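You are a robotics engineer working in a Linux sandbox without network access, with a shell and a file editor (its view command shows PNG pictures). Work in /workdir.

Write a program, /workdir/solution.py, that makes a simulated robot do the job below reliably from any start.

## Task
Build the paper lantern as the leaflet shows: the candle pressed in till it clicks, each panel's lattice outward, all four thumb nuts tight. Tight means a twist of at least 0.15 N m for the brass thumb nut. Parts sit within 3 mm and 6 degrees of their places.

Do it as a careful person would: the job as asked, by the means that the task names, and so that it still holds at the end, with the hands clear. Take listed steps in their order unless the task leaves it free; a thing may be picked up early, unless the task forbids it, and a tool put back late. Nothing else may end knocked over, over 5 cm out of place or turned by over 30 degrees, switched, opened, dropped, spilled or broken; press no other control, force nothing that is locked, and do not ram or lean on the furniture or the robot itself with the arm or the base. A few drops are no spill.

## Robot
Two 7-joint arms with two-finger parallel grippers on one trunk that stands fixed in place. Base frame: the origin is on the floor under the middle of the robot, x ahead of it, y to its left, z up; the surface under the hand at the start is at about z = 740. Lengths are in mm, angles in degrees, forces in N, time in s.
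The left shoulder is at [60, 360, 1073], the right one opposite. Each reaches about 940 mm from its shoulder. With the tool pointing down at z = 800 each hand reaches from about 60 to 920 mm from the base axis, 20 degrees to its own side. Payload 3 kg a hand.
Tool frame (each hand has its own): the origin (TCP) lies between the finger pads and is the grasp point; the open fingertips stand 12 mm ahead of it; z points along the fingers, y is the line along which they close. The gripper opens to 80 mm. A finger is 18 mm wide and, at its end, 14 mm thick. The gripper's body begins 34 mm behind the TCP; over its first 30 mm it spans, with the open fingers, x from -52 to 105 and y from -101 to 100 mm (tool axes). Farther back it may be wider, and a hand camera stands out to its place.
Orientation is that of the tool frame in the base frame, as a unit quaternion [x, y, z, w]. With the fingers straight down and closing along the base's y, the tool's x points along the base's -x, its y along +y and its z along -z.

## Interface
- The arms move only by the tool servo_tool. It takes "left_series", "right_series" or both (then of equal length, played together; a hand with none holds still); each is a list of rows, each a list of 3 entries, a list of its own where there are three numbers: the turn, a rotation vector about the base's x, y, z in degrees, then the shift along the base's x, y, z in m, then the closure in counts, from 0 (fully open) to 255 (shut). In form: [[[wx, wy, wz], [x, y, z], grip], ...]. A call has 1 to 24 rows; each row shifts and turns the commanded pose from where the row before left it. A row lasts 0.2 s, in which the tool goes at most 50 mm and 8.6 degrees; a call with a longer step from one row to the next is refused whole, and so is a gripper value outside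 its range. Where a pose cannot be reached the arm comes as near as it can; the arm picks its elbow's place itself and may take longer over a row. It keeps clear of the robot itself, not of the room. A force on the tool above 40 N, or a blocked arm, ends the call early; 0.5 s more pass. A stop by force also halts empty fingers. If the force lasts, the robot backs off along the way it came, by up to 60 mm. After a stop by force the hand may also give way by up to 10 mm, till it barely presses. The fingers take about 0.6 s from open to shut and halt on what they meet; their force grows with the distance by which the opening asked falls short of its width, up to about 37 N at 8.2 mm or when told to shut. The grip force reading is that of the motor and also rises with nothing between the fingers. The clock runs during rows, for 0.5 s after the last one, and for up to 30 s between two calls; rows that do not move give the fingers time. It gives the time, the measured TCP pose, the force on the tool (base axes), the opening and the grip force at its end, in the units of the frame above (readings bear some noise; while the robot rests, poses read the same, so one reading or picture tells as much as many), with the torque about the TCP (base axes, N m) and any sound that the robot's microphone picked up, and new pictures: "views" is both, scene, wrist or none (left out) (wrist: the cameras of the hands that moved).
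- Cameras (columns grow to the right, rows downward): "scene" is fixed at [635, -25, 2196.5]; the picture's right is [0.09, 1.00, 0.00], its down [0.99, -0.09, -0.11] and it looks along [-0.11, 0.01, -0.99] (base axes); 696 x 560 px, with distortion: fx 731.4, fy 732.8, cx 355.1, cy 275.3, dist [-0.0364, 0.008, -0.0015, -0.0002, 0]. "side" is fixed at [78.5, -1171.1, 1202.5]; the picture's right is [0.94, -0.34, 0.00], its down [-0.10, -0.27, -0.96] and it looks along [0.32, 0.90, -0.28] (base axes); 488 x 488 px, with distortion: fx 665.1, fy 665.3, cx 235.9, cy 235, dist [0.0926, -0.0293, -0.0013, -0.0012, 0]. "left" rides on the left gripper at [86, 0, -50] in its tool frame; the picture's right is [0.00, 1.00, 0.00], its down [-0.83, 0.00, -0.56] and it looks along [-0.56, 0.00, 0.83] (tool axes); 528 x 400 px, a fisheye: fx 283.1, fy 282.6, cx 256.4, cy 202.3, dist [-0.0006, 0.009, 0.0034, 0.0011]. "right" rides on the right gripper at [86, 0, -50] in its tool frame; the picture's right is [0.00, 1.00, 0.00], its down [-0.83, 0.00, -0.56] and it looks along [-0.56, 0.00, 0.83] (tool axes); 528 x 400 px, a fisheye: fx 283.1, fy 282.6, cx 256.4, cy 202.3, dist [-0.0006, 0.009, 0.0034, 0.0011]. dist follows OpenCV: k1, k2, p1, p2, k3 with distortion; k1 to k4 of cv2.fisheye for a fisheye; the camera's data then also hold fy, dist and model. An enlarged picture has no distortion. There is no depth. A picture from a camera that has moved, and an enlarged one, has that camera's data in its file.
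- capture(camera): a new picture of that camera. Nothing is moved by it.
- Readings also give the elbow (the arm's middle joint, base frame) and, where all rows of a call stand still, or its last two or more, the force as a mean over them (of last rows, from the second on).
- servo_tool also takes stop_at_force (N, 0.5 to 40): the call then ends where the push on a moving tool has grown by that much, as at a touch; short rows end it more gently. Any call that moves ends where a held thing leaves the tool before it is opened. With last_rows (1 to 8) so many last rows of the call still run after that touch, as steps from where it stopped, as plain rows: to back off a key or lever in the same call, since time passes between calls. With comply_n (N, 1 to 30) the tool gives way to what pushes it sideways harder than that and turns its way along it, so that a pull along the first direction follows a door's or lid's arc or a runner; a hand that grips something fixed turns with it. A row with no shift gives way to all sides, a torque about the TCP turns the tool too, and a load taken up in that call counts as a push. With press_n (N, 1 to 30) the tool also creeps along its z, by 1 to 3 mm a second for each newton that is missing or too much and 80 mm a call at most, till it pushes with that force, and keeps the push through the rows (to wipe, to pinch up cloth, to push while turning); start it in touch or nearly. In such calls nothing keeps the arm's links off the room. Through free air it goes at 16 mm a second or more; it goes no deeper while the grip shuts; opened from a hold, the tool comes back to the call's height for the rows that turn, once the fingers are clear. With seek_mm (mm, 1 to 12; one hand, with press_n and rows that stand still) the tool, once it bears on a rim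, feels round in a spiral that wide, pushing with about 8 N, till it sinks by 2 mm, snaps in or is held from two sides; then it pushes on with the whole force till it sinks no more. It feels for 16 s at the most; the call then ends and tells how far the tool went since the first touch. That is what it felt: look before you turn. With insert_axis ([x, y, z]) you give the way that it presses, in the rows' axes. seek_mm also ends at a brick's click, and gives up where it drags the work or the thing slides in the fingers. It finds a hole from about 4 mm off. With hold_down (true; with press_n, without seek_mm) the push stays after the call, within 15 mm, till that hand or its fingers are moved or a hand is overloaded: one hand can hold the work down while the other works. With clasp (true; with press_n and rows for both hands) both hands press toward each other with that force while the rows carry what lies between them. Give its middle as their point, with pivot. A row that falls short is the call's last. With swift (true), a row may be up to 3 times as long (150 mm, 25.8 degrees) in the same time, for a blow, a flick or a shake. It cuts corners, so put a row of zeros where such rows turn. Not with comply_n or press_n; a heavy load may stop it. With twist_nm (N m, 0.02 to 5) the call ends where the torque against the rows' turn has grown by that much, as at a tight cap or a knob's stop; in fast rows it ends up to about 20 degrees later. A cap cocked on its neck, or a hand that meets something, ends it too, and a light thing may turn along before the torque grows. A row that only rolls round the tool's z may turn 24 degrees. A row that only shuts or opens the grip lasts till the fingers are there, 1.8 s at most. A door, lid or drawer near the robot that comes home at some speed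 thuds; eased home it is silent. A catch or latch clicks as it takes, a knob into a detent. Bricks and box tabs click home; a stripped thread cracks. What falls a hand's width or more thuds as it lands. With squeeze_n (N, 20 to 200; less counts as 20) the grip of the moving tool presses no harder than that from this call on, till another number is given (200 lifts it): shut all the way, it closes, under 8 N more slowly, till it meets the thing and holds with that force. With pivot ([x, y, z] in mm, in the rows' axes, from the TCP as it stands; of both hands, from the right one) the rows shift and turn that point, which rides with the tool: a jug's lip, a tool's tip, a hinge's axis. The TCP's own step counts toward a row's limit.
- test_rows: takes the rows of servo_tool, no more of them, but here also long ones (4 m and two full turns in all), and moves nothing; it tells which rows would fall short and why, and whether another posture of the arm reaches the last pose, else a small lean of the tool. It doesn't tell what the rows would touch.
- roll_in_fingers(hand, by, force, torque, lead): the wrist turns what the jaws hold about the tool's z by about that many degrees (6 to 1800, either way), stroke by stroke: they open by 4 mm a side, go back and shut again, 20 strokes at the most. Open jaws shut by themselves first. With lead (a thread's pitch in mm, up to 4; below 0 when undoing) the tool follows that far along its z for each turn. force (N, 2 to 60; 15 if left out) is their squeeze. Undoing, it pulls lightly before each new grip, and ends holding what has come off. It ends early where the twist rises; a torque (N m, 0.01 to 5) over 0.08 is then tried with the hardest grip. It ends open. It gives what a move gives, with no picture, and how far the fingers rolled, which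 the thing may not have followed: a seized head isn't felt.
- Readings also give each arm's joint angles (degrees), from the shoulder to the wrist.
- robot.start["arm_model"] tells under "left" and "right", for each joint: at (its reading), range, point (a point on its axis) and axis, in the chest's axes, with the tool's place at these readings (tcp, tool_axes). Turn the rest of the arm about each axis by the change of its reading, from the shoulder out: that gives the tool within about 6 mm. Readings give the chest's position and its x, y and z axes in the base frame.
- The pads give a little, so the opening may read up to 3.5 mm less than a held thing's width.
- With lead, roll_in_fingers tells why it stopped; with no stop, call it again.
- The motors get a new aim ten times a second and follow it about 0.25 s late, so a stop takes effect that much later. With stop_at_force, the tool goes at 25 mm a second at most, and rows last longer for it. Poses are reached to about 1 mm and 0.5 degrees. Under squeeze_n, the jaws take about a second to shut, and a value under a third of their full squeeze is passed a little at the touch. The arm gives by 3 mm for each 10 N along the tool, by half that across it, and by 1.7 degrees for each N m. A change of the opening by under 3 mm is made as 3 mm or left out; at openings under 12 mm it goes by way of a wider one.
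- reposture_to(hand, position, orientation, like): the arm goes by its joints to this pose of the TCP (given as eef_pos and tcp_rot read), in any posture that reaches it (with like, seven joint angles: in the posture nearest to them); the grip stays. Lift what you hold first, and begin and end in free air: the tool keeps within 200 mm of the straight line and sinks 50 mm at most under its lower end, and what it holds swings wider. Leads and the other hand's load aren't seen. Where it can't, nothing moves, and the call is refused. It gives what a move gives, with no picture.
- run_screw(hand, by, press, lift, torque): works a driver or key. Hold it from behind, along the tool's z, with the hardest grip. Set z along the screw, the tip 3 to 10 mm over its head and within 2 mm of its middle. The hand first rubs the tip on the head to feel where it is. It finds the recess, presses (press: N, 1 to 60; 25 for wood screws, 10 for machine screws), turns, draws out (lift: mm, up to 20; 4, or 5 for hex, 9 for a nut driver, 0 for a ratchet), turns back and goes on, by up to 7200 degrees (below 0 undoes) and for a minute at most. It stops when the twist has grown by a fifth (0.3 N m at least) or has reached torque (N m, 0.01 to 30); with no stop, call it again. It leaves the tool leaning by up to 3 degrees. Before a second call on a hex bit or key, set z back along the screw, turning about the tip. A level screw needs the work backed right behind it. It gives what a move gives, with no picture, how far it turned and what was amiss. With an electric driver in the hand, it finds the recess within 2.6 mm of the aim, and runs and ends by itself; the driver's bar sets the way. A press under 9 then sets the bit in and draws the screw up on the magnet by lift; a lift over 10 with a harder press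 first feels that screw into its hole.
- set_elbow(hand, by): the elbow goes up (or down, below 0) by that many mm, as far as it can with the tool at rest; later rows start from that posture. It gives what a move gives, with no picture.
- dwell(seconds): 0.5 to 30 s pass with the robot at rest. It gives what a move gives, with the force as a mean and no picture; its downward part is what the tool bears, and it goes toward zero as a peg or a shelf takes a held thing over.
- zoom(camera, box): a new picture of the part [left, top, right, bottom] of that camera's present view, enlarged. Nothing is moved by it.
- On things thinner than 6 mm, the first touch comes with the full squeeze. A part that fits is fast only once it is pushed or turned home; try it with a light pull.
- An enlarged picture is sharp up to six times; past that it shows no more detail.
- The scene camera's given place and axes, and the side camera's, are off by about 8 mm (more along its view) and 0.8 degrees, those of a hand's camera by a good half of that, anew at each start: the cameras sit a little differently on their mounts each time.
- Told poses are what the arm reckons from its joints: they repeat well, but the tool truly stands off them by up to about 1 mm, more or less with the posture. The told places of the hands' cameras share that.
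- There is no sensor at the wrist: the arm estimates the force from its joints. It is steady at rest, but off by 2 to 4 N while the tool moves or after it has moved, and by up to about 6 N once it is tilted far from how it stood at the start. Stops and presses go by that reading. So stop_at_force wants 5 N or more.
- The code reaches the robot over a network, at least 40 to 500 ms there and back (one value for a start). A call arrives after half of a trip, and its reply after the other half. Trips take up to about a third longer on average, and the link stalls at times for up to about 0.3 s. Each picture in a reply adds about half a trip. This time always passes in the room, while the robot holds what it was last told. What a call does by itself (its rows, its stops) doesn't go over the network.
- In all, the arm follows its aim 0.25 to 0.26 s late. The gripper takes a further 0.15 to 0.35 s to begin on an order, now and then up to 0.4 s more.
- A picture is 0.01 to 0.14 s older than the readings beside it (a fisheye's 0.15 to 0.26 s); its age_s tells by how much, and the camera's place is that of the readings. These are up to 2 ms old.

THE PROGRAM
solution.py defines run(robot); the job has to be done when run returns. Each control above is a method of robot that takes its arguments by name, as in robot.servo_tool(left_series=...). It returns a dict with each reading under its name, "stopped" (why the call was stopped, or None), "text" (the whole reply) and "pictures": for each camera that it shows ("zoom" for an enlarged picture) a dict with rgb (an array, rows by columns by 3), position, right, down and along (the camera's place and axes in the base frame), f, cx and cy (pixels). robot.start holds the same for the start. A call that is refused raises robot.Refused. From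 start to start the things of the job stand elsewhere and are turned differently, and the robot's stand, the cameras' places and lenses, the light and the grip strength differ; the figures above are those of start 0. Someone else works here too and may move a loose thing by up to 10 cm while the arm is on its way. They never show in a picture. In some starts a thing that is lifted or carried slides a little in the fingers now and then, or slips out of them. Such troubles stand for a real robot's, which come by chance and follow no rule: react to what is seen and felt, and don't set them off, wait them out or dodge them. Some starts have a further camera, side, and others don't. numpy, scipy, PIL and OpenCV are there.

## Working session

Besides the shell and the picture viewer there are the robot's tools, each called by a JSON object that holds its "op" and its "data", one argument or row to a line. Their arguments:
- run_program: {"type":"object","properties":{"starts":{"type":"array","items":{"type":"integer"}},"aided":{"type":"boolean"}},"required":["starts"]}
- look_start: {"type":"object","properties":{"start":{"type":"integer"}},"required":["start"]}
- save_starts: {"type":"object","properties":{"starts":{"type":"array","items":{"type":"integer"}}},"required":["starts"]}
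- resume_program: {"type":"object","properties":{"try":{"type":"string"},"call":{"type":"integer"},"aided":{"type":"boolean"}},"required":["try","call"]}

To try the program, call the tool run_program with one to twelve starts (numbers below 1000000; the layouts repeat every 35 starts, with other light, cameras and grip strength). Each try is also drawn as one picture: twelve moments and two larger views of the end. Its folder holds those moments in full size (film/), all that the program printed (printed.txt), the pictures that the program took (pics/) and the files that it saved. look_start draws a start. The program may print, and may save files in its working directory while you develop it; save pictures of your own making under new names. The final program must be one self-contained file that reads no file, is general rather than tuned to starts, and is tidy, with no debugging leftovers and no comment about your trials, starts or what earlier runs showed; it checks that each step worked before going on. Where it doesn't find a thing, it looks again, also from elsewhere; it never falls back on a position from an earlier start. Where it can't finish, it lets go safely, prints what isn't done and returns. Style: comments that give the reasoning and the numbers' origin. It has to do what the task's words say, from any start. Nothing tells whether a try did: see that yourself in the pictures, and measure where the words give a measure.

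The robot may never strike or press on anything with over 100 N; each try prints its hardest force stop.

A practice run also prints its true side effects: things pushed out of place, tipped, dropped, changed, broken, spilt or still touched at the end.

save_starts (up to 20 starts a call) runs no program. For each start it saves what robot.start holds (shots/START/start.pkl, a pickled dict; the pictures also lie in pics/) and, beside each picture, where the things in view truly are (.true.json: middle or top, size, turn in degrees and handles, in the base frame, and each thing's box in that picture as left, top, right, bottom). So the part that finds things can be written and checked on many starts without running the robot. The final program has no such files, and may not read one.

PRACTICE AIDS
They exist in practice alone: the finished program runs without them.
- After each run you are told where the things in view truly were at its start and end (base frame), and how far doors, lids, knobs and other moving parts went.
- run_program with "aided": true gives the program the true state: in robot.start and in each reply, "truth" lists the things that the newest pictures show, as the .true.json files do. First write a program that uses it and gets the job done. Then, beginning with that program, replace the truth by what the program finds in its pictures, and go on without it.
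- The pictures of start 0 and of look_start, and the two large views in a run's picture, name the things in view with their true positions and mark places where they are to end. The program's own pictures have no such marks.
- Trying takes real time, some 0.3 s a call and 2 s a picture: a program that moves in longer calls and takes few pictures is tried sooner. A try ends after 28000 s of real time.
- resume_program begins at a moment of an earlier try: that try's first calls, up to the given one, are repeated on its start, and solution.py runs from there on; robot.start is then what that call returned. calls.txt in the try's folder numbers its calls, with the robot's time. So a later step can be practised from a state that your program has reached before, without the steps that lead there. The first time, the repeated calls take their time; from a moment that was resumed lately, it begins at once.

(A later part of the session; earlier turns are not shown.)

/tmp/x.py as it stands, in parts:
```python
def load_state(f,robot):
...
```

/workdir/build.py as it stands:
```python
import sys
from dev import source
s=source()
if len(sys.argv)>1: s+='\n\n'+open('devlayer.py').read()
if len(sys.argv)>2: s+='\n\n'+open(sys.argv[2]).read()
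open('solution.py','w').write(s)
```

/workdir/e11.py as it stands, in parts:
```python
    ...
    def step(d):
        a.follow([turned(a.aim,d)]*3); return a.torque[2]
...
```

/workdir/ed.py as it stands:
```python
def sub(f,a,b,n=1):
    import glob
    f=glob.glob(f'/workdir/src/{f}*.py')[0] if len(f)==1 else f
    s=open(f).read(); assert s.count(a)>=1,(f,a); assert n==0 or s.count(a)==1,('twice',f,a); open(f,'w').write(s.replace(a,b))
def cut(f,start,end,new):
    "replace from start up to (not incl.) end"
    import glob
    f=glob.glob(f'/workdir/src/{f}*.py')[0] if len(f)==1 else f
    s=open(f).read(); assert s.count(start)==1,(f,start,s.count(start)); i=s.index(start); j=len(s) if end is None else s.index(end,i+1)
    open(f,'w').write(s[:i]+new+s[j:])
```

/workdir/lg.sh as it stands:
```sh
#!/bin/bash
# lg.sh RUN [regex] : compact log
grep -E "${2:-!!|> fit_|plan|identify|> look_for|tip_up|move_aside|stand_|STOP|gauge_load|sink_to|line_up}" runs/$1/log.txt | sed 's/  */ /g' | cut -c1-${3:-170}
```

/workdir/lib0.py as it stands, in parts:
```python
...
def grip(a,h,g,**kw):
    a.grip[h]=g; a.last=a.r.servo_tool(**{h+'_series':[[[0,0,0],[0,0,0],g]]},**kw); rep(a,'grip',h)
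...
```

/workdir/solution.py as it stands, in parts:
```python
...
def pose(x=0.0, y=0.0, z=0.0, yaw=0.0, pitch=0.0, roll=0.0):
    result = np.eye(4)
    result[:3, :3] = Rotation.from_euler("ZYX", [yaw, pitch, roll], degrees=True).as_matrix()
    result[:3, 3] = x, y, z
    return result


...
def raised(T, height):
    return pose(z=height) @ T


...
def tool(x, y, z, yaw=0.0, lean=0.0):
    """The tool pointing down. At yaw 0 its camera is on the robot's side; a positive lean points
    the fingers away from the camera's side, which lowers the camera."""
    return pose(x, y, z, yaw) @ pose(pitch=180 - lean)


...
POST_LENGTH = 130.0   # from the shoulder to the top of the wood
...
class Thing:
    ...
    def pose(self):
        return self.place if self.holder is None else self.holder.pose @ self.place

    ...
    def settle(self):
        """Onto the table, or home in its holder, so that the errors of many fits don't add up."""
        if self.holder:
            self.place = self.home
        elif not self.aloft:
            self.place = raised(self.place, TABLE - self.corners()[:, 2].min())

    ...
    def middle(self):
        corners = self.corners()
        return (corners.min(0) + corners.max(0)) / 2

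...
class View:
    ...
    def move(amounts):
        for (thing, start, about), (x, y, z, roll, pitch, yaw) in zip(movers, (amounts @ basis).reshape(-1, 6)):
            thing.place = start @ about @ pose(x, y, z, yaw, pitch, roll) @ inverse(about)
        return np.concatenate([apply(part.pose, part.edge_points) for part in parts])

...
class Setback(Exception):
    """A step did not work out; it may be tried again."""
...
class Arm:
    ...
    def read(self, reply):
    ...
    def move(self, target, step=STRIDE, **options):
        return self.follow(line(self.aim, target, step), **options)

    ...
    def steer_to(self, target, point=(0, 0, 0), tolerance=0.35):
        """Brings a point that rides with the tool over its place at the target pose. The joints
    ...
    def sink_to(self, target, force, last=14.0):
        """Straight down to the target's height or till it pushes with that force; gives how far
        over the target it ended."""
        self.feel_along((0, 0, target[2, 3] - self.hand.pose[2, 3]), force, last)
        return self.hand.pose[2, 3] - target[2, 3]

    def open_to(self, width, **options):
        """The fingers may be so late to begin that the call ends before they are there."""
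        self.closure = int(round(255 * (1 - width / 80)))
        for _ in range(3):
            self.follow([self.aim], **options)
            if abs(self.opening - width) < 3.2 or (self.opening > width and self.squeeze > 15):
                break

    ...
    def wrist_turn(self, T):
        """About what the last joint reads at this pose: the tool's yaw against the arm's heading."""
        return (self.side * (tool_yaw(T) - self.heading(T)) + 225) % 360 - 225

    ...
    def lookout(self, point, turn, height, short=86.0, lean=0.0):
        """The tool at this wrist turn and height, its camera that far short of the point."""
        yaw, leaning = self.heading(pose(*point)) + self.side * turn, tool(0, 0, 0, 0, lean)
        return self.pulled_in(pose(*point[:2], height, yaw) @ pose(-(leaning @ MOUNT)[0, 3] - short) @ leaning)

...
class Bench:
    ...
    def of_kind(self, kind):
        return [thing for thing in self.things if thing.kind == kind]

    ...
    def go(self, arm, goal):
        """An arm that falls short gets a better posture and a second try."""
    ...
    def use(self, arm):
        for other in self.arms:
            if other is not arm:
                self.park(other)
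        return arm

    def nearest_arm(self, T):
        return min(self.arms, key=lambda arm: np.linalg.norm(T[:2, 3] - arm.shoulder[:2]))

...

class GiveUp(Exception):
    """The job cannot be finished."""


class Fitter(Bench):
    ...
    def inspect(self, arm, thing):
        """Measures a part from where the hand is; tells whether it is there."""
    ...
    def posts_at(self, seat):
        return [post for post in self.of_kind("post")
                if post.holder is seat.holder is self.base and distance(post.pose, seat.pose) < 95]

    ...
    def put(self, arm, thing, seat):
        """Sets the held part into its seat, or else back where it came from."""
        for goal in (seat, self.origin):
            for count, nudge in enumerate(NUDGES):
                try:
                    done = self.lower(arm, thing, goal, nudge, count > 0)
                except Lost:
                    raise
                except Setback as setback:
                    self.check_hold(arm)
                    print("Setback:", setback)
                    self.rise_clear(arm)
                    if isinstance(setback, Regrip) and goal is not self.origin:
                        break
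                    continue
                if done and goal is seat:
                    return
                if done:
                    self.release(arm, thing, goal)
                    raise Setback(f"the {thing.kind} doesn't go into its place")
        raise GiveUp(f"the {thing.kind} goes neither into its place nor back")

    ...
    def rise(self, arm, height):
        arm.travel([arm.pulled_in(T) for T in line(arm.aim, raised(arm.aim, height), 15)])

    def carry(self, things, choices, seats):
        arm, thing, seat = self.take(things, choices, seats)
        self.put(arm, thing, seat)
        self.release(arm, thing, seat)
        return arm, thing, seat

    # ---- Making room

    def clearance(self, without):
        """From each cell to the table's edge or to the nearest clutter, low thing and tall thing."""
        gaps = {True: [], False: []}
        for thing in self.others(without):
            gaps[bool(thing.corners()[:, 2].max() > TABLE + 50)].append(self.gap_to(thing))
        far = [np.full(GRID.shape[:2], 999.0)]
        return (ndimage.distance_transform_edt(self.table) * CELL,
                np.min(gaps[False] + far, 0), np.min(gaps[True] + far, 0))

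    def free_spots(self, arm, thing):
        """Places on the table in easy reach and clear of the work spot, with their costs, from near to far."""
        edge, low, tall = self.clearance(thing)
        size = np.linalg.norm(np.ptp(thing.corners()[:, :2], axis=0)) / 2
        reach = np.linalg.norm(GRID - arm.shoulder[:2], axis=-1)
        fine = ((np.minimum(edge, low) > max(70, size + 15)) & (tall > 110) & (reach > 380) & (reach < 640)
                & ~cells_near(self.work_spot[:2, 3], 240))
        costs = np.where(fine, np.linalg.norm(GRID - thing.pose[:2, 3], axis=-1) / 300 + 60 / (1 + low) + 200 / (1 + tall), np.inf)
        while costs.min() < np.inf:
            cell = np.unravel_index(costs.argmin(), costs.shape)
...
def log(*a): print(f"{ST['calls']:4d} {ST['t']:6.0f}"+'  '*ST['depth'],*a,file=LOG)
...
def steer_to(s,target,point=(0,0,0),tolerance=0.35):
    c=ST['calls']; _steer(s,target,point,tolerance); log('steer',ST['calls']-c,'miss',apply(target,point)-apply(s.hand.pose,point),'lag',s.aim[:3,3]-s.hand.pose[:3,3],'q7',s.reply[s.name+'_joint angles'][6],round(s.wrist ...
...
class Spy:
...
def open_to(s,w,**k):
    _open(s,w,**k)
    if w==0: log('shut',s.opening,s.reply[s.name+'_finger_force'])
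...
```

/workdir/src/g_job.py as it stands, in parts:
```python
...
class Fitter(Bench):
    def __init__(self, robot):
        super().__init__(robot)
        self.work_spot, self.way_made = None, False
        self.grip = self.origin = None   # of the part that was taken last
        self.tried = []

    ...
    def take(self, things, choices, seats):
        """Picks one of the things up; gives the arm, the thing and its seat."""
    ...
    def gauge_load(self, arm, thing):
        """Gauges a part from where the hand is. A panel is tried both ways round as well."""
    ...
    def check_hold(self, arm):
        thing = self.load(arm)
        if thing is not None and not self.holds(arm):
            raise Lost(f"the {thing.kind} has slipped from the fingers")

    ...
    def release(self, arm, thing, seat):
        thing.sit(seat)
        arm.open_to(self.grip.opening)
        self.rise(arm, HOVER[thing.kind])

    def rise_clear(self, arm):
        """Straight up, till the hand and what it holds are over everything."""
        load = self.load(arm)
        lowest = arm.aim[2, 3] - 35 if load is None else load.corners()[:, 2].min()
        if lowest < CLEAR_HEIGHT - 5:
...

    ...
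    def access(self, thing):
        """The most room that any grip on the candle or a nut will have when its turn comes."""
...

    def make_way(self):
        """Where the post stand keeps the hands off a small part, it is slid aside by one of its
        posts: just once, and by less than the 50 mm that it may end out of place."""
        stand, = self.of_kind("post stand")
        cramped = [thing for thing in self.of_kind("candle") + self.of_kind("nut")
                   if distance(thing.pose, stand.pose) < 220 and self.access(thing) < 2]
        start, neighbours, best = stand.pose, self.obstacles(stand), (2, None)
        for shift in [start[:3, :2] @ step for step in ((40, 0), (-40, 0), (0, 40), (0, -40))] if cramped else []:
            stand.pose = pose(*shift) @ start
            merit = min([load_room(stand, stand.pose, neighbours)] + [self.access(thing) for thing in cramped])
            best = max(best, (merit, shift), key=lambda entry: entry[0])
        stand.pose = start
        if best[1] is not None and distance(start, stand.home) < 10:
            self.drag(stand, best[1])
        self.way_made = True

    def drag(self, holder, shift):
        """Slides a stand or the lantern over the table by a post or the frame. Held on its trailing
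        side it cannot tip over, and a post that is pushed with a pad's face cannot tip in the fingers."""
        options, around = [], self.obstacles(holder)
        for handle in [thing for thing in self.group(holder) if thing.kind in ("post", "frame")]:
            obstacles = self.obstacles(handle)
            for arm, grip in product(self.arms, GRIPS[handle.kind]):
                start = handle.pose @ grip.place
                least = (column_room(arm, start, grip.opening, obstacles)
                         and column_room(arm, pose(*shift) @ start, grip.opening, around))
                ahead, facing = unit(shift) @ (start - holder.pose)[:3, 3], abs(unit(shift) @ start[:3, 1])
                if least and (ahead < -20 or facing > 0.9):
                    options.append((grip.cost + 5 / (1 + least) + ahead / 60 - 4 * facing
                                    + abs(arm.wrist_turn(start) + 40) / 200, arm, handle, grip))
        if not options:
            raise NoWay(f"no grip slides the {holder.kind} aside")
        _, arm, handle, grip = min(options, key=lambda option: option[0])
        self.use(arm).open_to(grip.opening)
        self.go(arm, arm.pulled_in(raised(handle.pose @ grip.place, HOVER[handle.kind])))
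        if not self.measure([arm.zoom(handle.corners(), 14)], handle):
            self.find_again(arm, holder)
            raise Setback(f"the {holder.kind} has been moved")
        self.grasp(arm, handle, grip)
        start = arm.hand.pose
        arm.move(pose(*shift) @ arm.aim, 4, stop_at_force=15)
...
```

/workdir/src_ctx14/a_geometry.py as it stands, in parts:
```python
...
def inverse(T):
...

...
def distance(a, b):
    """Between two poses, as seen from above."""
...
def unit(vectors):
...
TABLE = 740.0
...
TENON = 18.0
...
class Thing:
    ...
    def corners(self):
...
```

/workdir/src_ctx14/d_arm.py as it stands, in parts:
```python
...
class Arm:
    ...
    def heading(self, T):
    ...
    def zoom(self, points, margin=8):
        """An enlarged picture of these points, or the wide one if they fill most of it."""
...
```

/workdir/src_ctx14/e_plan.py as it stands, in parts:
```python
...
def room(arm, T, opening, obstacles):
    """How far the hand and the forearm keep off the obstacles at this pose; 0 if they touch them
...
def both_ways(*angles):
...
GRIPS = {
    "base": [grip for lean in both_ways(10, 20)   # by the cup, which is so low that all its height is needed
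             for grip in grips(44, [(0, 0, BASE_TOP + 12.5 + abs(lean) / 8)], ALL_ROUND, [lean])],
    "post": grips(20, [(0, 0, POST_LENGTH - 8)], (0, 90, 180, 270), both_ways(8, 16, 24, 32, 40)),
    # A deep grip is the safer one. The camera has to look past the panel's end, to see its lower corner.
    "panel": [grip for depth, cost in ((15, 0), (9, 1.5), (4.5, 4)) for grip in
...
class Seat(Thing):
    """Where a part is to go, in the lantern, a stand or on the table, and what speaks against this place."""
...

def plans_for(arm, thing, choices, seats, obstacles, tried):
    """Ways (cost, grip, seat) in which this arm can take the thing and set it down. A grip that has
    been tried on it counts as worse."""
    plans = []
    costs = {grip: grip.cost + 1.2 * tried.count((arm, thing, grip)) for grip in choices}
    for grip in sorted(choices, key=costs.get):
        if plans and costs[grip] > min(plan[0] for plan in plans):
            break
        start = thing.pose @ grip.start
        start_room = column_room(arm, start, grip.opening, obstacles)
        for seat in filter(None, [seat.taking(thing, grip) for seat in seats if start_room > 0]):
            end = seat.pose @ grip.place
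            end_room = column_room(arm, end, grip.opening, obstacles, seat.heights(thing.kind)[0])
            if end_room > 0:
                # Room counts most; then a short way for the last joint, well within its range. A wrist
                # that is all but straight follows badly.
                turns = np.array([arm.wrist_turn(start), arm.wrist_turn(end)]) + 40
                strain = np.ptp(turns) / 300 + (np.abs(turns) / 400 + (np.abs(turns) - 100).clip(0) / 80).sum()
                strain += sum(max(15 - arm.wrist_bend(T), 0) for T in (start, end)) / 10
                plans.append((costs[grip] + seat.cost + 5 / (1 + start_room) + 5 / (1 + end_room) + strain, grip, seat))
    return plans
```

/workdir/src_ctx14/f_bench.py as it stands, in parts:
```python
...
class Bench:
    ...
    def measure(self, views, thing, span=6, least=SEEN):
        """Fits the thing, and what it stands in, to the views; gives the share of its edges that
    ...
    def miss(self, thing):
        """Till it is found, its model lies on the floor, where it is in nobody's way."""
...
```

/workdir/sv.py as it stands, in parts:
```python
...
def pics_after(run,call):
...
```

```bash
cd /workdir; ./lg.sh 063_start117 "TRUTH (sh|sq)|lower =>|!!|sink_to.*=> (1[0-9][0-9]|[0-9]\.)|square_up" 170; grep "TRUTH posts" runs/063_start117/log.txt | cut -c1-260
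```

```text
 15 543 TRUTH shown d [-1.86 -0.55 3.93] tilt true 16 est 10.3 foot [922.0, 1076.0] est 922.3 1068.7 hand (23.9 0.1 141.4|0.0 10.3 -180.0)
 15 543 > square_up
 23 558 TRUTH squared d [-0.55 -0.63 -0.4 ] tilt true 0 est 0.3 foot [765.0, 894.0] est 764.7 894.1 hand (12.4 0.1 114.0|-0.0 0.1 -179.9)
 26 562 TRUTH shown d [ 0.04 -0.34 0.64] tilt true 0 est 0.4 foot [960.0, 1089.0] est 959.5 1089.2 hand (12.8 0.1 114.1|-0.0 0.3 -179.9)
 33 574 sink_to right (399.4 -64.8 879.1|-139.8 0.3 -179.9) 6 => 134.83
 34 576 lower => False
 37 578 TRUTH shown d [0.11 0.05 0.17] tilt true 1 est 1.0 foot [959.0, 1090.0] est 958.4 1089.3 hand (12.4 0.3 114.2|-0.0 1.3 180.0)
 50 603 sink_to right (402.0 -62.7 879.2|-139.7 1.3 180.0) 6 => 4.98
 50 603 lower => True
 65 629 TRUTH shown d [-0.67 1.19 0.39] tilt true 0 est 0.3 foot [959.0, 1089.0] est 958.8 1088.4 hand (15.6 0.3 113.7|0.0 -0.3 180.0)
 73 643 sink_to right (416.8 -153.2 878.7|-49.8 -0.3 180.0) 6 => 134.51
 74 645 lower => False
 77 647 TRUTH shown d [-0.67 0.46 0.62] tilt true 1 est 1.0 foot [958.0, 1090.0] est 957.9 1088.8 hand (15.1 0.2 113.8|0.0 0.4 -180.0)
 90 673 sink_to right (414.2 -149.7 878.8|-49.8 0.4 -180.0) 6 => 4.60
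 90 673 lower => True
 107 711 TRUTH shown d [-0.2 -0.65 0.19] tilt true 0 est 0.3 foot [961.0, 1090.0] est 961.0 1090.6 hand (1.1 0.1 124.5|-0.0 -0.3 -180.0)
 112 721 sink_to right (493.4 -58.3 1028.5|130.3 -0.3 -180.0) 6 => 2.23
 117 727 sink_to right (492.7 -57.7 889.5|130.3 -0.3 -180.0) 6 => 134.23
 118 729 lower => False
 121 731 TRUTH shown d [ 1.52 -0.14 3.16] tilt true 6 est 7.0 foot [948.0, 1089.0] est 945.0 1086.3 hand (4.3 0.1 132.8|-0.0 6.6 -180.0)
 121 731 > square_up
 123 740 sink_to right (361.0 196.8 860.8|154.5 6.6 -180.0) 5 => 9.43
 129 745 TRUTH squared d [-0.52 -0. -0.11] tilt true 0 est 0.2 foot [765.0, 894.0] est 764.4 893.8 hand (-2.7 0.1 125.0|0.0 0.1 -179.8)
 132 750 TRUTH shown d [-0.11 0.11 0.33] tilt true 0 est 0.2 foot [960.0, 1089.0] est 960.0 1089.3 hand (-2.2 0.1 125.1|-0.0 0.4 -179.9)
 144 774 sink_to right (497.2 -63.0 890.1|130.3 0.4 -179.9) 6 => 4.96
 144 774 lower => True
 161 807 TRUTH shown d [ 0.22 -0.4 -0.19] tilt true 0 est 0.7 foot [960.0, 1090.0] est 960.0 1090.4 hand (-14.2 -0.2 113.7|-179.9 0.8 180.0)
 168 819 sink_to left (480.3 -153.5 878.7|-140.0 0.8 180.0) 6 => 132.95
 169 821 lower => False
 172 824 TRUTH shown d [-0.83 0.71 1.01] tilt true 5 est 3.3 foot [958.0, 1095.0] est 958.5 1093.6 hand (-15.5 0.1 114.1|-179.9 -2.3 -179.9)
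 172 824 > square_up
 180 838 TRUTH squared d [ 0.93 0.26 -0.04] tilt true 0 est 0.3 foot [765.0, 894.0] est 765.4 894.7 hand (-13.4 -0.0 114.1|-179.9 0.1 -180.0)
 183 843 TRUTH shown d [ 0.71 -0.06 -0.54] tilt true 0 est 0.0 foot [961.0, 1090.0] est 961.0 1090.0 hand (-13.9 -0.1 114.2|-179.9 0.3 -180.0)
 195 867 sink_to left (478.7 -154.9 879.2|-139.9 0.3 -180.0) 6 => 4.60
 195 867 lower => True
  15    543       TRUTH posts [([451.0, -99.0, 760.0], 0), ([443.0, -184.0, 837.0], 0), ([366.0, -93.0, 837.0], 0), ([535.0, -107.0, 837.0], 0), ([457.0, -15.0, 837.0], 0)]
 121    731       TRUTH posts [([451.0, -99.0, 760.0], 0), ([443.0, -184.0, 837.0], 0), ([366.0, -93.0, 837.0], 0), ([535.0, -106.0, 837.0], 0), ([457.0, -15.0, 837.0], 0)]
 172    824       TRUTH posts [([451.0, -99.0, 760.0], 0), ([443.0, -184.0, 837.0], 0), ([366.0, -93.0, 837.0], 0), ([538.0, -104.0, 837.0], 3), ([459.0, -13.0, 837.0], 2)]
```

```bash
cd /workdir && grep -n "STOP\|!!" runs/062_start121/log.txt | grep -v "heard snap\|heard click" | cut -c1-250; ./lg.sh 062_start121 . 210 | awk '$1>=40' | grep -B14 -A8 -m1 "!! " 
```

```text
74:  62    136     !! grasp the fingers met something on their way to the base
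128: 123    275   !! plan no grip takes the candle to its place
480: 467    966     STOP stopped in row 1 (right hand): the force on the tool passed its limit at 40 N (the readings are from after the stop); the commanded pose is now the measured one heard None
537: 573   1249   !! plan no grip takes the nut to its place
601: 674   1524   !! plan no grip takes the nut to its place
 49 109 shut 20.2 34.6
 49 109 grasp => [-0. -0. 1.]
 52 115 > find_again right post stand(747.4 -144.7 740.0|6.1 0.0 0.0)
 54 118 search post stand(752.0 -146.5 740.0|11.1 0.0 0.0) 0.66
 54 118 fit 1 post stand:0.99 post:0.91 post:0.90 post:0.90 post:0.92 | post stand(1.1 -0.3 -0.5|0.1 0.0 0.0) post(1.4 -0.2 -0.5|-1.0 -0.2 -0.2) post(1.2 -0.1 -0.5|-0.1 -0.2 -0.1) post(1.0 -0.2 -0.5|2.3 -0.5 -0
 54 118 joints [14 33 5 64 -3 83 1] [-45 -30 13 140 7 69 -36]
 54 118 > place_base 
 54 118 choose_work_spot => (480.0 40.0 740.0|52.7 0.0 0.0)
 56 123 plan => left base(811.8 35.0 740.0|8.3 0.0 0.0) grip(0.0 0.0 43.8|120.0 10.0 180.0)c1.2 seat(480.0 40.0 740.0|52.7 0.0 0.0)
 59 130 fit 1 base:0.96 | base(-0.6 0.8 -0.9|0.4 0.0 0.0) 
 59 130 > grasp left base(811.0 35.7 740.0|8.7 0.0 0.0) grip(0.0 0.0 43.8|120.0 10.0 180.0)c1.2
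 60 134 steer 1 miss [0.05 0.27 0.05] lag [0.68 1.9 0.29] q7 -20.7 -28 stretch 704
 61 134 fit 1 base:0.91 | base(0.0 -0.0 -0.7|-0.0 0.0 0.0) 
 62 136 touch stopped in row 8 ( stopped in row 8 (left hand): the force on the tool passed its limit at 40 N (the readings are from after the stop); the commanded pose is now the measured one F [1.2, 0.0, 1.4]
 62 136 !! grasp the fingers met something on their way to the base
 63 140 joints [-11 -30 -17 140 -9 70 -23] [ 8 58 30 48 -22 69 -22]
 63 140 > place_base 
 63 140 choose_work_spot => (480.0 40.0 740.0|52.7 0.0 0.0)
 64 140 plan => left base(811.1 35.7 740.0|8.7 0.0 0.0) grip(0.0 0.0 43.8|135.0 10.0 180.0)c1.2 seat(480.0 40.0 740.0|52.7 0.0 0.0)
 67 143 fit 1 base:0.98 | base(-0.2 -0.1 -1.1|0.0 0.0 0.0) 
 67 143 > grasp left base(810.9 35.6 740.0|8.7 0.0 0.0) grip(0.0 0.0 43.8|135.0 10.0 180.0)c1.2
 68 146 steer 1 miss [ 0.19 -0.25 1.55] lag [ 0.2 -0.25 1.2 ] q7 -4.4 -13 stretch 701
 69 146 fit 1 base:0.93 | base(0.2 0.2 -0.5|-0.0 0.0 0.0) 
```

```bash
cd /workdir && sed -n 472,486p runs/062_start121/log.txt | sed 's/  */ /g' | cut -c1-220; sed -n 465,469p runs/062_start121/calls.txt | cut -c1-200;  sed -n 61,63p runs/062_start121/calls.txt | cut -c1-250; python3 - <<'E'
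from sv import *
print(pics_after('062_start121',58)[:3])
E
sed -n 1,118p src/d_arm.py
```

```text
 448 898 roll None 720.0 5 [469.3, 123.7, 929.2] F [0.7, 1.6, -0.1] T [-0.24, 0.06, -0.02] None
 449 898 fit 1 nut:0.92 frame:0.83 | base(-1.1 0.3 0.0|0.2 0.0 0.0) nut(-0.3 0.8 -1.1|0.2 0.0 0.0) 
 452 905 steer 1 miss [ 0.25 0.2 -0.6 ] lag [-0.39 -0.2 0.3 ] q7 -73.8 -85 stretch 550
 453 950 roll None 720.0 5 [469.3, 123.2, 928.7] F [1.1, 0.9, 0.3] T [-0.06, -0.04, -0.02] None
 454 950 fit 1 nut:0.95 frame:0.82 | base(-0.2 -0.3 0.0|0.3 0.0 0.0) nut(0.0 0.2 -0.9|0.3 0.0 0.0) 
 457 957 steer 1 miss [ 0.03 -0.25 0.3 ] lag [ 0.07 -0.5 -0.6 ] q7 -73.0 -85 stretch 550
 464 963 twist_in_steps right 7 => 0.08
 465 964 shut 22.7 34.8
 467 966 STOP stopped in row 1 (right hand): the force on the tool passed its limit at 40 N (the readings are from after the stop); the commanded pose is now the measured one heard None
 476 973 twist_in_steps right 11 => 0.02
 477 974 bears_twist right nut(468.8 125.2 913.6|53.3 0.0 0.0) => False
 478 992 roll the twist at the wrist rose to the torque asked for 110.0 3 [470.8, 125.3, 931.5] F [1.6, 1.5, 0.7] T [-0.08, -0.12, -0.09] None
 479 992 fit 1 nut:0.90 frame:0.26 | base(-1.2 -0.6 0.0|-0.3 0.0 0.0) nut(0.4 -2.7 -0.8|-0.3 0.0 0.0) 
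 485 1003 steer 3 miss [ 0.07 0.16 -0.3 ] lag [0.28 0.72 0.47] q7 -75.7 -85 stretch 551
 492 1008 twist_in_steps right 7 => -0.01
465 963.8 s servo_tool
466 964.6 s servo_tool
467 965.7 s servo_tool
468 966.5 s servo_tool
469 967.3 s servo_tool
61 133.6 s capture
62 136.3 s servo_tool
63 139.9 s servo_tool
['runs/062_start121/pics/075_zoom.png', 'runs/062_start121/pics/078_left.png', 'runs/062_start121/pics/085_zoom.png']
# ---------------------------------------------------------------------------------------------
# An arm
# ---------------------------------------------------------------------------------------------

UPPER_ARM, FOREARM = 327.0, 393.0   # from the arm's model
EASY_STRETCH, FULL_STRETCH = 708.0, 716.5   # straight, they make 719
STRIDE = 35.0                       # a row may go 50 mm and 8.6 degrees


class Setback(Exception):
    """A step did not work out; it may be tried again."""


def between(start, end, share):
    result = np.eye(4)
    result[:3, :3] = Rotation.from_rotvec(turn_between(start, end) * share, degrees=True).as_matrix() @ start[:3, :3]
    result[:3, 3] = start[:3, 3] + (end[:3, 3] - start[:3, 3]) * share
    return result


def line(start, end, step=STRIDE):
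    """The poses on the straight way, one for each row."""
    count = int(max(np.linalg.norm(end[:3, 3] - start[:3, 3]) / step, np.linalg.norm(turn_between(start, end)) / 8)) + 1
    return [between(start, end, (k + 1) / count) for k in range(count)]


class Arm:
    def __init__(self, robot, name):
        self.robot, self.name = robot, name
        self.side = 1 if name == "left" else -1
        self.shoulder = np.array([60.0, 360.0 * self.side, 1073.0])
        self.parking = tool(400, 560 * self.side, 1120)      # out of the other arm's way and of its camera's sight
        self.hand = Thing("hand", np.eye(4), solids=[])      # holds what the fingers hold
        self.mount = Thing("camera", MOUNT, solids=[])
        self.balance = self.lens = None
        self.own_view = self.tips = None                     # a picture of the fingertips, and their model
        self.closure = 0
        self.longest = EASY_STRETCH
        self.fork_radius = 50.5
        self.clicked = False                                 # whether a click has been heard yet
        self.stuck = False                                   # whether it has fallen short in its present posture
        self.read(robot.start)
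        self.easy_posture = self.joints
        # Rows count from the pose last commanded, and the joints stick by up to 0.5 mm short of
        # that, so the commanded pose is kept apart from the measured one.
        self.aim = self.hand.pose

    def read(self, reply):
        measured = pose(*reply[self.name + "_eef_pos"])
        measured[:3, :3] = Rotation.from_quat(reply[self.name + "_tcp_rot"]).as_matrix()
        self.hand.pose = measured
        self.opening = reply[self.name + "_opening"]
        self.squeeze = reply[self.name + "_finger_force"]
        self.torque = np.array(reply[self.name + "_ft_torque"])
        self.joints = list(reply[self.name + "_joint angles"])
        self.clicked |= "snap" in (reply.get("heard") or "")
        self.reply = reply

    def rows(self, path, start):
        return {self.name + "_series": [
            [turn_between(a, b).tolist(), ((b[:3, 3] - a[:3, 3]) / 1000).tolist(), self.closure]
            for a, b in zip([start, *path], path)]}

    def follow(self, path, **options):
        """Goes through these poses; gives why it was stopped, or None."""
        for first in range(0, len(path), 24):
            part = path[first:first + 24]
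            self.read(self.robot.servo_tool(**self.rows(part, self.aim), **options))
            if self.reply["stopped"]:
                self.aim = self.hand.pose
                if "forearm" in self.reply["stopped"]:   # it needs more room than was reckoned
                    self.fork_radius = min(self.fork_radius + 10, 82)
                return self.reply["stopped"]
            self.aim = part[-1]
        return None

    def move(self, target, step=STRIDE, **options):
        return self.follow(line(self.aim, target, step), **options)

    def travel(self, path):
        """Along a way that is meant to be free, till the arm is at rest."""
        stopped = self.follow([*path, path[-1]])
        if stopped:
            raise Setback(f"the {self.name} arm was stopped on its way: {stopped}")
        if np.linalg.norm(self.hand.pose[:3, 3] - self.aim[:3, 3]) > 8:
            self.aim, self.stuck = self.hand.pose, True
            raise Setback(f"the {self.name} arm fell short of its goal")

    def steer_to(self, target, point=(0, 0, 0), tolerance=0.35):
        """Brings a point that rides with the tool over its place at the target pose. The joints
        stick short of their aim, so the aim is shifted by most of what is still missing."""
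        lag = self.aim[:3, 3] - self.hand.pose[:3, 3]
        aim = pose(*lag) @ target
        for _ in range(6):
            stopped = self.follow([*line(self.aim, aim, 10), aim])
            if stopped:
                raise Setback(f"the {self.name} arm was stopped while it lined up: {stopped}")
            miss = apply(target, point) - apply(self.hand.pose, point)
            if np.linalg.norm(miss[:2]) < tolerance:
                break
            aim = pose(*0.7 * miss.clip(-3, 3)) @ aim
        if np.linalg.norm(miss) > 5:
            self.aim, self.stuck = self.hand.pose, True
            raise Setback(f"the {self.name} arm fell short while it lined up")

    def feel_along(self, shift, force, last=14.0):
        """Moves by this much or till it pushes with that force; tells whether it does. A stop comes
        0.25 s late, which adds 20 N at full speed, so the last mm are taken at 10 mm a second."""
        end = pose(*shift) @ self.aim
        near = between(self.aim, end, max(0.0, 1 - last / max(np.linalg.norm(shift), 1)))
        return self.follow(line(self.aim, near, 5) + line(near, end, 2), stop_at_force=force) is not None

    def sink_to(self, target, force, last=14.0):
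        """Straight down to the target's height or till it pushes with that force; gives how far
        over the target it ended."""
        self.feel_along((0, 0, target[2, 3] - self.hand.pose[2, 3]), force, last)
        return self.hand.pose[2, 3] - target[2, 3]
```

```bash
cd /workdir && python3 - <<'E'
from ed import *
sub('g','''class GiveUp(Exception):''','''class Misfit(Setback):
    """A part has been put back, as it doesn't go into its place."""


class GiveUp(Exception):''')
sub('g','''raise Setback(f"the {thing.kind} doesn't go into its place")''','''raise Misfit(f"the {thing.kind} doesn't go into its place")''')
sub('i','''        self.put(arm, thing, seat)
        return arm, thing, seat

''','''        try:
            self.put(arm, thing, seat)
        except Misfit:
            for post in self.posts_at(seat) if kind != "nut" else []:
                self.straighten(post)
            raise
        return arm, thing, seat

    def straighten(self, post):
        """A post that has been pushed aside can stay wedged in its socket, at a lean of 3 to 5 degrees.
        Fingers that shut on its stud, one way and then across, bring it upright."""
        post.settle()
        arm = self.use(self.nearest_arm(post.pose))
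        arm.open_to(40)
        on_stud = [post.pose @ tool(0, 0, POST_LENGTH + 16, yaw) for yaw in (0, 90, 180, 270)]
        for target in sorted(on_stud, key=lambda T: abs(arm.wrist_turn(T) + 45))[:2]:
            self.go(arm, raised(target, 35))
            arm.steer_to(raised(target, 22), tolerance=0.6)
            arm.sink_to(target, 6)
            arm.open_to(0)
            arm.open_to(40)
            self.rise(arm, 35)

''')
E
cat > /tmp/e.py <<'E'
def posts(b):
    T=b.robot._r.capture(camera='scene')['truth']
    if isinstance(T,dict): T=sum(T.values(),[])
    log('TRUTH posts',[(t['centre'],t['tilt']) for t in T if t['name']=='lantern post' or t['name']=='lantern base'])
def run(robot):
    b=load_state('/workdir/runs/062_start117/step250.pkl',Spy(robot)); ST['job']=b
    posts(b)
    P=b.of_kind('post')
    arm=b.use(b.arms[1]); b.go(arm,arm.lookout(b.base.middle(),0,1050,0)); b.inspect(arm,b.base)
    for p in P[::-1]:
        b.straighten(p); posts(b)
    # wedge each in turn, another way, and straighten it
    for p,d in zip(P,((13,0),(0,-13),(-10,10),(-15,0))):
        arm=b.use(b.nearest_arm(p.pose)); p.settle()
        T=min([p.pose@tool(0,0,POST_LENGTH+16,np.degrees(np.arctan2(d[1],d[0]))+90+k) for k in (0,180)],key=lambda T:abs(arm.wrist_turn(T)+45))
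        arm.open_to(14); b.go(arm,raised(T,35)); arm.sink_to(T,6); s=p.pose[:3,:2]@d
        arm.move(pose(*s*1.3)@arm.aim,3,stop_at_force=6); arm.open_to(60); b.rise(arm,50); b.robot.dwell(seconds=10); log('pushed',d); posts(b)
        b.inspect(arm,b.base); b.straighten(p); posts(b)
E
cat x_resume.py /tmp/e.py > /tmp/x.py && python3 build.py dev /tmp/x.py && python3 -c "import ast;ast.parse(open('solution.py').read())"
```

```text
(no output)
```

{"op": "resume_program", "data": {
  "try": "062_start117",
  "call": 408,
  "aided": true
}}

```text
start 117: the program ran to its end; ended at 1121 s after 165 calls; force stops 0; side effects: none; picture: runs/064_start117/film.png
truly, at the start (base frame, mm): lantern base middle [672.0, -76.0, 760.0], turned -93.0 degrees; lantern post middle [724.0, -249.0, 835.0], turned -3.0 degrees; paper panel middle [554.0, 132.0, 812.0], turned -109.0 degrees; lantern post middle [722.0, -309.0, 835.0], turned -93.0 degrees; paper panel middle [596.0, 117.0, 812.0], turned -109.0 degrees; lantern post middle [782.0, -311.0, 835.0], turned 87.0 degrees; paper panel middle [629.0, 106.0, 812.0], turned -109.0 degrees; lantern post middle [784.0, -252.0, 835.0], turned 177.0 degrees; paper panel middle [671.0, 91.0, 812.0], turned -109.0 degrees; lantern top frame middle [550.0, 327.0, 747.0], turned 36.0 degrees; candle middle [714.0, -381.0, 758.0], turned 174.0 degrees; brass thumb nut middle [638.0, -382.0, 748.0], turned -136.0 degrees; brass thumb nut middle [682.0, -444.0, 748.0], turned 80.0 degrees; brass thumb nut middle [594.0, -221.0, 748.0], turned -92.0 degrees; brass thumb nut middle [544.0, -268.0, 748.0], turned 6.0 degrees; panel stand middle [612.0, 111.0, 753.0], turned -109.0 degrees
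truly, at the end (base frame, mm): lantern base middle [452.0, -106.0, 760.0], turned -50.0 degrees; lantern post middle [445.0, -191.0, 837.0], turned 40.0 degrees; paper panel middle [608.0, -480.0, 751.0], turned -101.0 degrees; lantern post middle [368.0, -99.0, 837.0], turned -50.0 degrees; paper panel middle [598.0, 118.0, 812.0], turned -109.0 degrees; lantern post middle [537.0, -114.0, 837.0], turned 130.0 degrees; paper panel middle [629.0, 107.0, 812.0], turned -109.0 degrees; lantern post middle [459.0, -22.0, 837.0], turned -140.0 degrees; paper panel middle [672.0, 92.0, 812.0], turned -109.0 degrees; lantern top frame middle [550.0, 327.0, 747.0], turned 36.0 degrees; candle middle [452.0, -106.0, 800.0], turned -49.0 degrees; brass thumb nut middle [638.0, -382.0, 748.0], turned -136.0 degrees; brass thumb nut middle [684.0, -444.0, 748.0], turned 81.0 degrees; brass thumb nut middle [594.0, -221.0, 748.0], turned -92.0 degrees; brass thumb nut middle [544.0, -268.0, 748.0], turned 6.0 degrees; post stand middle [753.0, -280.0, 754.0], turned -93.0 degrees
```

```bash
cd /workdir && grep -E "TRUTH|pushed|!!|shut|STOP" runs/064_start117/log.txt | sed 's/  */ /g; s/\.0//g' | cut -c1-200; ls runs/064_start117/film | head -20
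```

```text
 0 0 TRUTH posts [([451, -99, 760], 0), ([444, -184, 837], 0), ([366, -92, 837], 0), ([535, -107, 837], 0), ([459, -14, 837], 2)]
 12 806 shut 5.7 32
 20 821 shut 5.7 32.2
 22 824 TRUTH posts [([451, -99, 760], 0), ([444, -184, 837], 0), ([366, -92, 837], 0), ([535, -107, 837], 0), ([458, -15, 837], 0)]
 27 834 shut 5.7 32
 33 847 shut 5.7 32.2
 35 850 TRUTH posts [([451, -99, 760], 0), ([444, -184, 837], 0), ([366, -92, 837], 0), ([535, -107, 837], 0), ([458, -15, 837], 0)]
 42 863 shut 4.8 32.2
 48 875 shut 5.7 31.4
 50 879 TRUTH posts [([451, -99, 760], 0), ([444, -184, 837], 0), ([366, -92, 837], 0), ([535, -106, 837], 0), ([458, -15, 837], 0)]
 57 891 shut 5.7 31.7
 63 904 shut 5.7 31.7
 65 907 TRUTH posts [([451, -99, 760], 0), ([444, -184, 837], 0), ([366, -93, 837], 0), ([535, -106, 837], 0), ([458, -15, 837], 0)]
 71 929 pushed (13, 0)
 71 929 TRUTH posts [([451, -102, 760], 0), ([446, -186, 837], 0), ([366, -97, 837], 0), ([536, -107, 837], 0), ([456, -17, 837], 0)]
 77 940 shut 5.7 31.8
 83 952 shut 5.7 31.8
 85 956 TRUTH posts [([451, -102, 760], 0), ([446, -186, 837], 0), ([366, -97, 837], 0), ([536, -107, 837], 0), ([456, -17, 837], 0)]
 92 980 pushed (0, -13)
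 92 980 TRUTH posts [([453, -102, 760], 0), ([449, -186, 837], 0), ([368, -98, 837], 0), ([538, -105, 837], 0), ([456, -17, 837], 0)]
 98 993 shut 5.7 31.7
 105 1007 shut 5.7 32.4
 107 1010 TRUTH posts [([453, -102, 760], 0), ([449, -186, 837], 0), ([368, -98, 837], 0), ([537, -106, 837], 0), ([456, -17, 837], 0)]
 114 1035 pushed (-10, 10)
 114 1035 TRUTH posts [([453, -102, 760], 0), ([449, -186, 837], 0), ([368, -98, 837], 0), ([537, -106, 837], 0), ([456, -17, 837], 0)]
 122 1049 shut 5.7 31.5
 129 1063 shut 4.8 31.9
 131 1066 TRUTH posts [([453, -102, 760], 0), ([449, -186, 837], 0), ([368, -98, 837], 0), ([537, -106, 837], 0), ([456, -17, 837], 0)]
 138 1091 pushed (-15, 0)
 138 1091 TRUTH posts [([452, -106, 760], 0), ([445, -191, 837], 0), ([368, -99, 837], 0), ([537, -114, 837], 0), ([459, -22, 837], 0)]
 144 1104 shut 5.7 31.8
 150 1117 shut 4.6 32.2
 152 1120 TRUTH posts [([452, -106, 760], 0), ([445, -191, 837], 0), ([368, -99, 837], 0), ([537, -114, 837], 0), ([459, -22, 837], 0)]
00_507s.png
01_565s.png
02_628s.png
03_697s.png
04_777s.png
05_820s.png
06_879s.png
07_929s.png
08_980s.png
09_1035s.png
10_1092s.png
11_1121s.png
```

View /workdir/runs/064_start117/film.png

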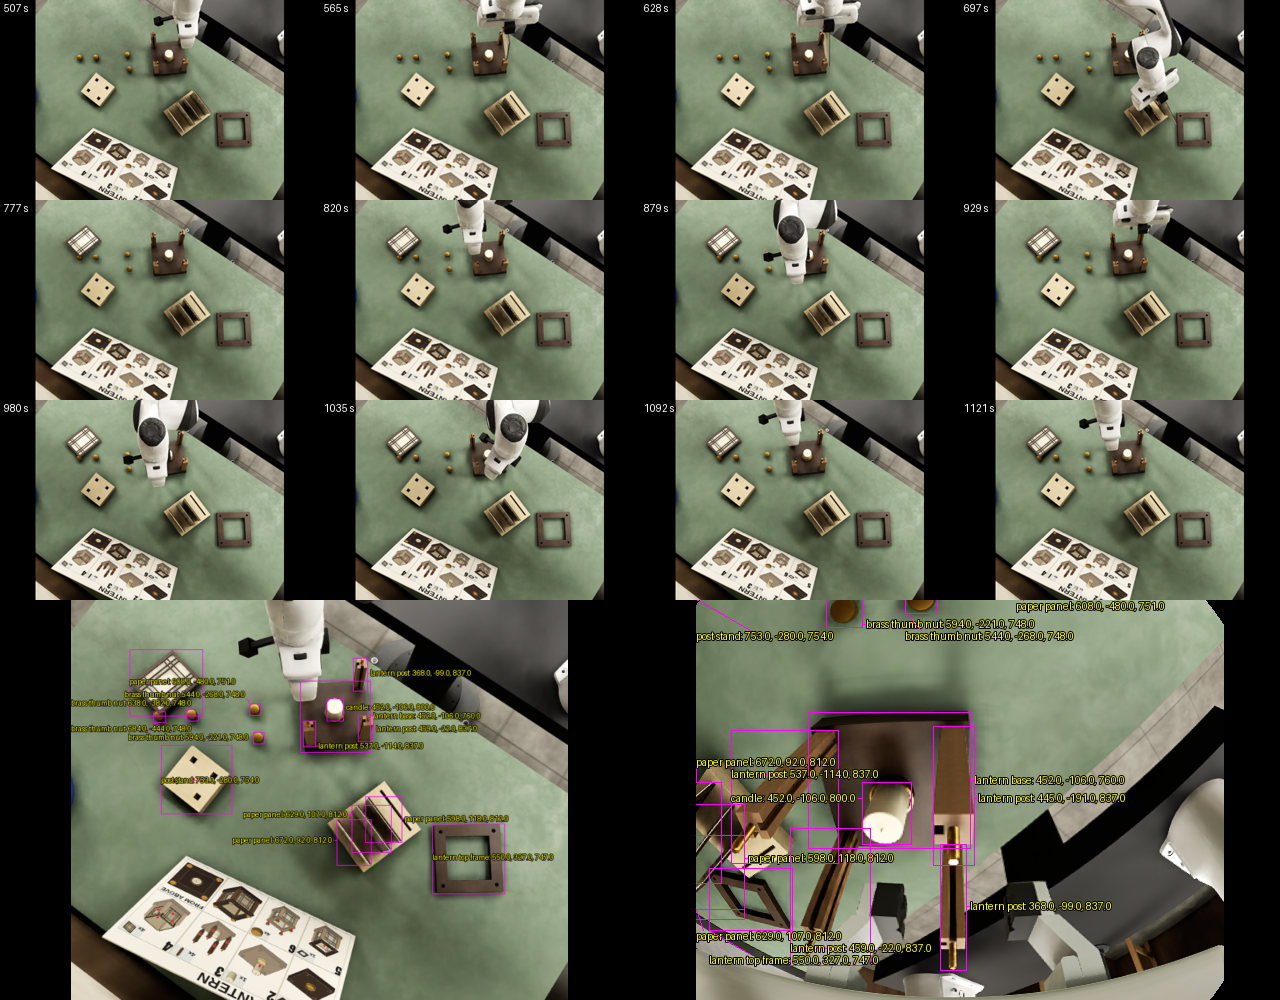

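```bash
cd /workdir; grep -n "def raise_clutter" -A24 src/f_bench.py | cut -d- -f2-; grep -n "def obstacles" -B8 -A8 src/f_bench.py | cut -d- -f2-; grep -n "def miss" -A10 src/f_bench.py | cut -d- -f2-; cat > t_acs.py <<'E'
from sv import *
for run in sorted(glob.glob('runs/05[68]_*')+glob.glob('runs/062_*'),key=lambda r:int(r.split('start')[1])%35):
    F=sorted(glob.glob(run+'/step*.pkl'),key=lambda f:int(re.findall(r'step(\d+)',f)[0]))
    if len(F)<2: continue
    b=load_state(F[1]); r=[(round(b.access(n),1),round(distance(n.pose,pose(*b.nearest_arm(n.pose).shoulder)))) for n in b.of_kind('nut') if n.pose[0,3]>740]
    r=[(float(a),d) for a,d in r if a<25]
    if r: print(run[5:],int(run.split('start')[1])%35,r,flush=True)
E
timeout 570 python3 t_acs.py
```

```text
138:    def raise_clutter(self, cells):
        """The height of what covers these cells isn't seen. The leaflet, the one thing over 280 mm
        wide, rises from its near edge at 60 degrees and to 280 mm; the rest is taken to be like it,
        but 90 mm high at its edge."""
        rows = np.arange(len(GRID))[:, None]
        heights = 90 + 1.75 * CELL * (rows - np.maximum.accumulate(rows * ~cells, 0))
        leaflet = ndimage.binary_opening(cells, np.ones((16, 56)))
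        columns = np.flatnonzero(leaflet.any(0))[12:-12]
        if len(columns):
            edge = np.polyval(np.polyfit(columns, cells[:, columns].argmax(0), 1), np.arange(cells.shape[1]))
            heights = np.where(ndimage.binary_dilation(leaflet, iterations=20), 30 + 1.75 * CELL * (rows - edge).clip(0), heights)
        self.heights = np.minimum(heights, 280) * cells
        heights = self.heights[::3, ::3]
        inner = ndimage.minimum_filter(heights, 3)
        self.clutter = np.concatenate([grid_at(TABLE + z)[::3, ::3][(heights >= z) & (inner < z + 20)]
                                       for z in range(10, 290, 20)])

    @staticmethod
    def filled(cells):
        """The cells within the convex outline of these."""
        outline = cv2.convexHull(np.round(cells[:, ::-1]).astype(np.int32).copy())
        return cv2.fillConvexPoly(np.zeros(GRID.shape[:2], np.uint8), outline, 1) > 0

    def gap_to(self, thing):
        """From each cell to the thing's outline, as seen from above."""
        return [other for other in self.things if other is not thing and not other.sits_in(thing)]

    def load(self, arm):
        return next((thing for thing in self.things if thing.holder is arm.hand), None)

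    def surfaces(self, things):
        return np.concatenate([self.clutter] + [apply(thing.pose, solid.surface) for thing in things for solid in thing.solids])

48:    def obstacles(self, without=None):
        return self.surfaces(self.others(without))

    # ---- Ways

    def go(self, arm, goal):
        """An arm that falls short gets a better posture and a second try."""
        if not (arm.stuck or arm.flipped()):
            try:
322:    def miss(self, thing):
        """Till it is found, its model lies on the floor, where it is in nobody's way."""
        middle = thing.middle()
        if thing.holder in self.things:
            thing.seats = [Seat(thing.home, thing.holder)]
        thing.holder, thing.place = None, pose(*middle[:2])

329:    def missing(self):
        return [thing for thing in self.things if thing.pose[2, 3] == 0]

    def views_from(self, lookouts, sight=None):
        """Views from those of these lookouts that the arm nearest to them gets to."""
        arm, views = self.use(self.nearest_arm(pose(*np.mean([lookout[0] for lookout in lookouts], 0)))), []
        for lookout in lookouts:
            place = arm.lookout(*lookout)
            if arm.reaches(place) and place[0, 3] > 260 and room(arm, place, 80, self.obstacles()) > 5:
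                self.go(arm, place)
                views.append(arm.look() if sight is None else arm.zoom(sight, 20))
058_start108 3 [(18.4, 751), (0.7, 867)]
062_start118 13 [(23.5, 791)]
062_start119 14 [(8.0, 845)]
056_start86 16 [(19.1, 882)]
062_start121 16 [(20.0, 882)]
058_start98 28 [(16.0, 876), (18.7, 830)]
```

```bash
cd /workdir && python3 - <<'E'
from ed import *
sub('e','''def plans_for(''','''class ToolSeat(Seat):
    """Its place is that of the tool, however the part is turned in it."""

    def taking(self, thing, grip):
        return Seat(self.place @ inverse(grip.place), cost=self.cost)


def plans_for(''')
cut('g','    def make_way(self):','        stand, = self.of_kind("post stand")\n        cramped','''    def make_way(self):
        """Sees to it that the hands will get at the candle and the nuts."""
        self.slide_stand()
        for nut in self.of_kind("nut"):
            if self.strokes_left and self.access(nut) < 3:
                self.strokes_left -= 1
                with suppress(NoWay):
                    return self.rake(nut)
        self.way_made = True

    def rake(self, nut):
        """A nut far off beside something tall leaves the hand no room to lean. It is drawn nearer
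        with a post, whose slant of 40 degrees keeps it from tipping; the post then meets it 34 mm
        before its tip gets there. The tip stays 3 mm over the table."""
        arm, obstacles, seats = self.nearest_arm(nut.pose), self.obstacles(nut), []
        for turn, roll in product(both_ways(12, 24, 36), (0, 90, 270)):
            track = [pose(*nut.pose[:2, 3], TABLE, arm.heading(nut.pose) + turn) @ pose(x) for x in np.linspace(44, -120, 9)]
            tools = [T @ pose(z=7, pitch=-40) @ tool(0, 0, TENON + POST_LENGTH - 8, roll) for T in track[:7]]
            gaps = cdist([T[:2, 3] for T in track], obstacles[:, :2]).min(1)
            least = min(gaps.min() - 16, *(room(arm, T, 20, obstacles) for T in tools))
            if least > 0:
                seats.append(ToolSeat(tools[0], cost=15 / (1 + least) + 200 / gaps[-1]))
        straight = [grip for grip in GRIPS["post"] if grip.cost == 0]
        arm, post, seat = self.take([post for post in self.of_kind("post") if post.holder], straight, lambda *_: seats)
        start, planned = seat.pose @ inverse(post.place), nut.pose
        self.go(arm, raised(start, 44))
        if self.gauge_load(arm, post) and self.measure([arm.zoom(nut.corners(), 14)], nut):
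            start = pose(*(nut.pose - planned)[:2, 3]) @ seat.pose @ inverse(post.place)
            shift = unit(seat.pose[:3, 2] * (1, 1, 0)) * 123
            arm.steer_to(raised(start, 25), post.place[:3, 3], 1.2)
            if arm.sink_to(start, 6) < 4:
                arm.move(pose(*shift) @ arm.aim, 5, stop_at_force=12)
                nut.pose = pose(*0.9 * shift) @ nut.pose
        self.miss(nut)
        self.check_hold(arm)
        self.rise_clear(arm)
        self.put(arm, post, self.origin)
        self.release(arm, post, self.origin)

    def slide_stand(self):
        """Where the post stand keeps the hands off a small part, it is slid aside by one of its
        posts: just once, and by less than the 50 mm that it may end out of place."""
''')
sub('g','''            self.drag(stand, best[1])
        self.way_made = True
''','''            self.drag(stand, best[1])
''')
sub('g','''        self.work_spot, self.way_made = None, False
''','''        self.work_spot, self.way_made, self.strokes_left = None, False, 4
''')
E
grep -n "TENON\|POST_LENGTH =\|\"post\":" src/a_geometry.py; sed -n 22,54p src/a_geometry.py; grep -n "def heading" -A4 src/d_arm.py; ls runs/058_start108/step* | sort -V | head -4
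```

```text
133:POST_LENGTH = 130.0   # from the shoulder to the top of the wood
134:TENON = 18.0
149:    "post": [box(WOOD, 20, 20, (0, POST_LENGTH)), box(WOOD, 12, 12, (3 - TENON, 0)),

def pose(x=0.0, y=0.0, z=0.0, yaw=0.0, pitch=0.0, roll=0.0):
    result = np.eye(4)
    result[:3, :3] = Rotation.from_euler("ZYX", [yaw, pitch, roll], degrees=True).as_matrix()
    result[:3, 3] = x, y, z
    return result


def inverse(T):
    return np.linalg.inv(T)


def apply(T, points):
    return np.asarray(points, float) @ T[:3, :3].T + T[:3, 3]


def raised(T, height):
    return pose(z=height) @ T


def turned(T, yaw):
    """About the vertical through its own origin."""
    return pose(*T[:3, 3], yaw) @ pose(*-T[:3, 3]) @ T


def yaw_of(T):
    return np.degrees(np.arctan2(T[1, 0], T[0, 0]))


def tilt_of(T):
    return np.degrees(np.arccos(np.clip(T[2, 2], -1, 1)))


165:    def heading(self, T):
166-        return np.degrees(np.arctan2(*self.outward(T)[::-1]))
167-
168-    def wrist_turn(self, T):
169-        """About what the last joint reads at this pose: the tool's yaw against the arm's heading."""
runs/058_start108/step42.pkl
runs/058_start108/step104.pkl
runs/058_start108/step139.pkl
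runs/058_start108/step166.pkl
```

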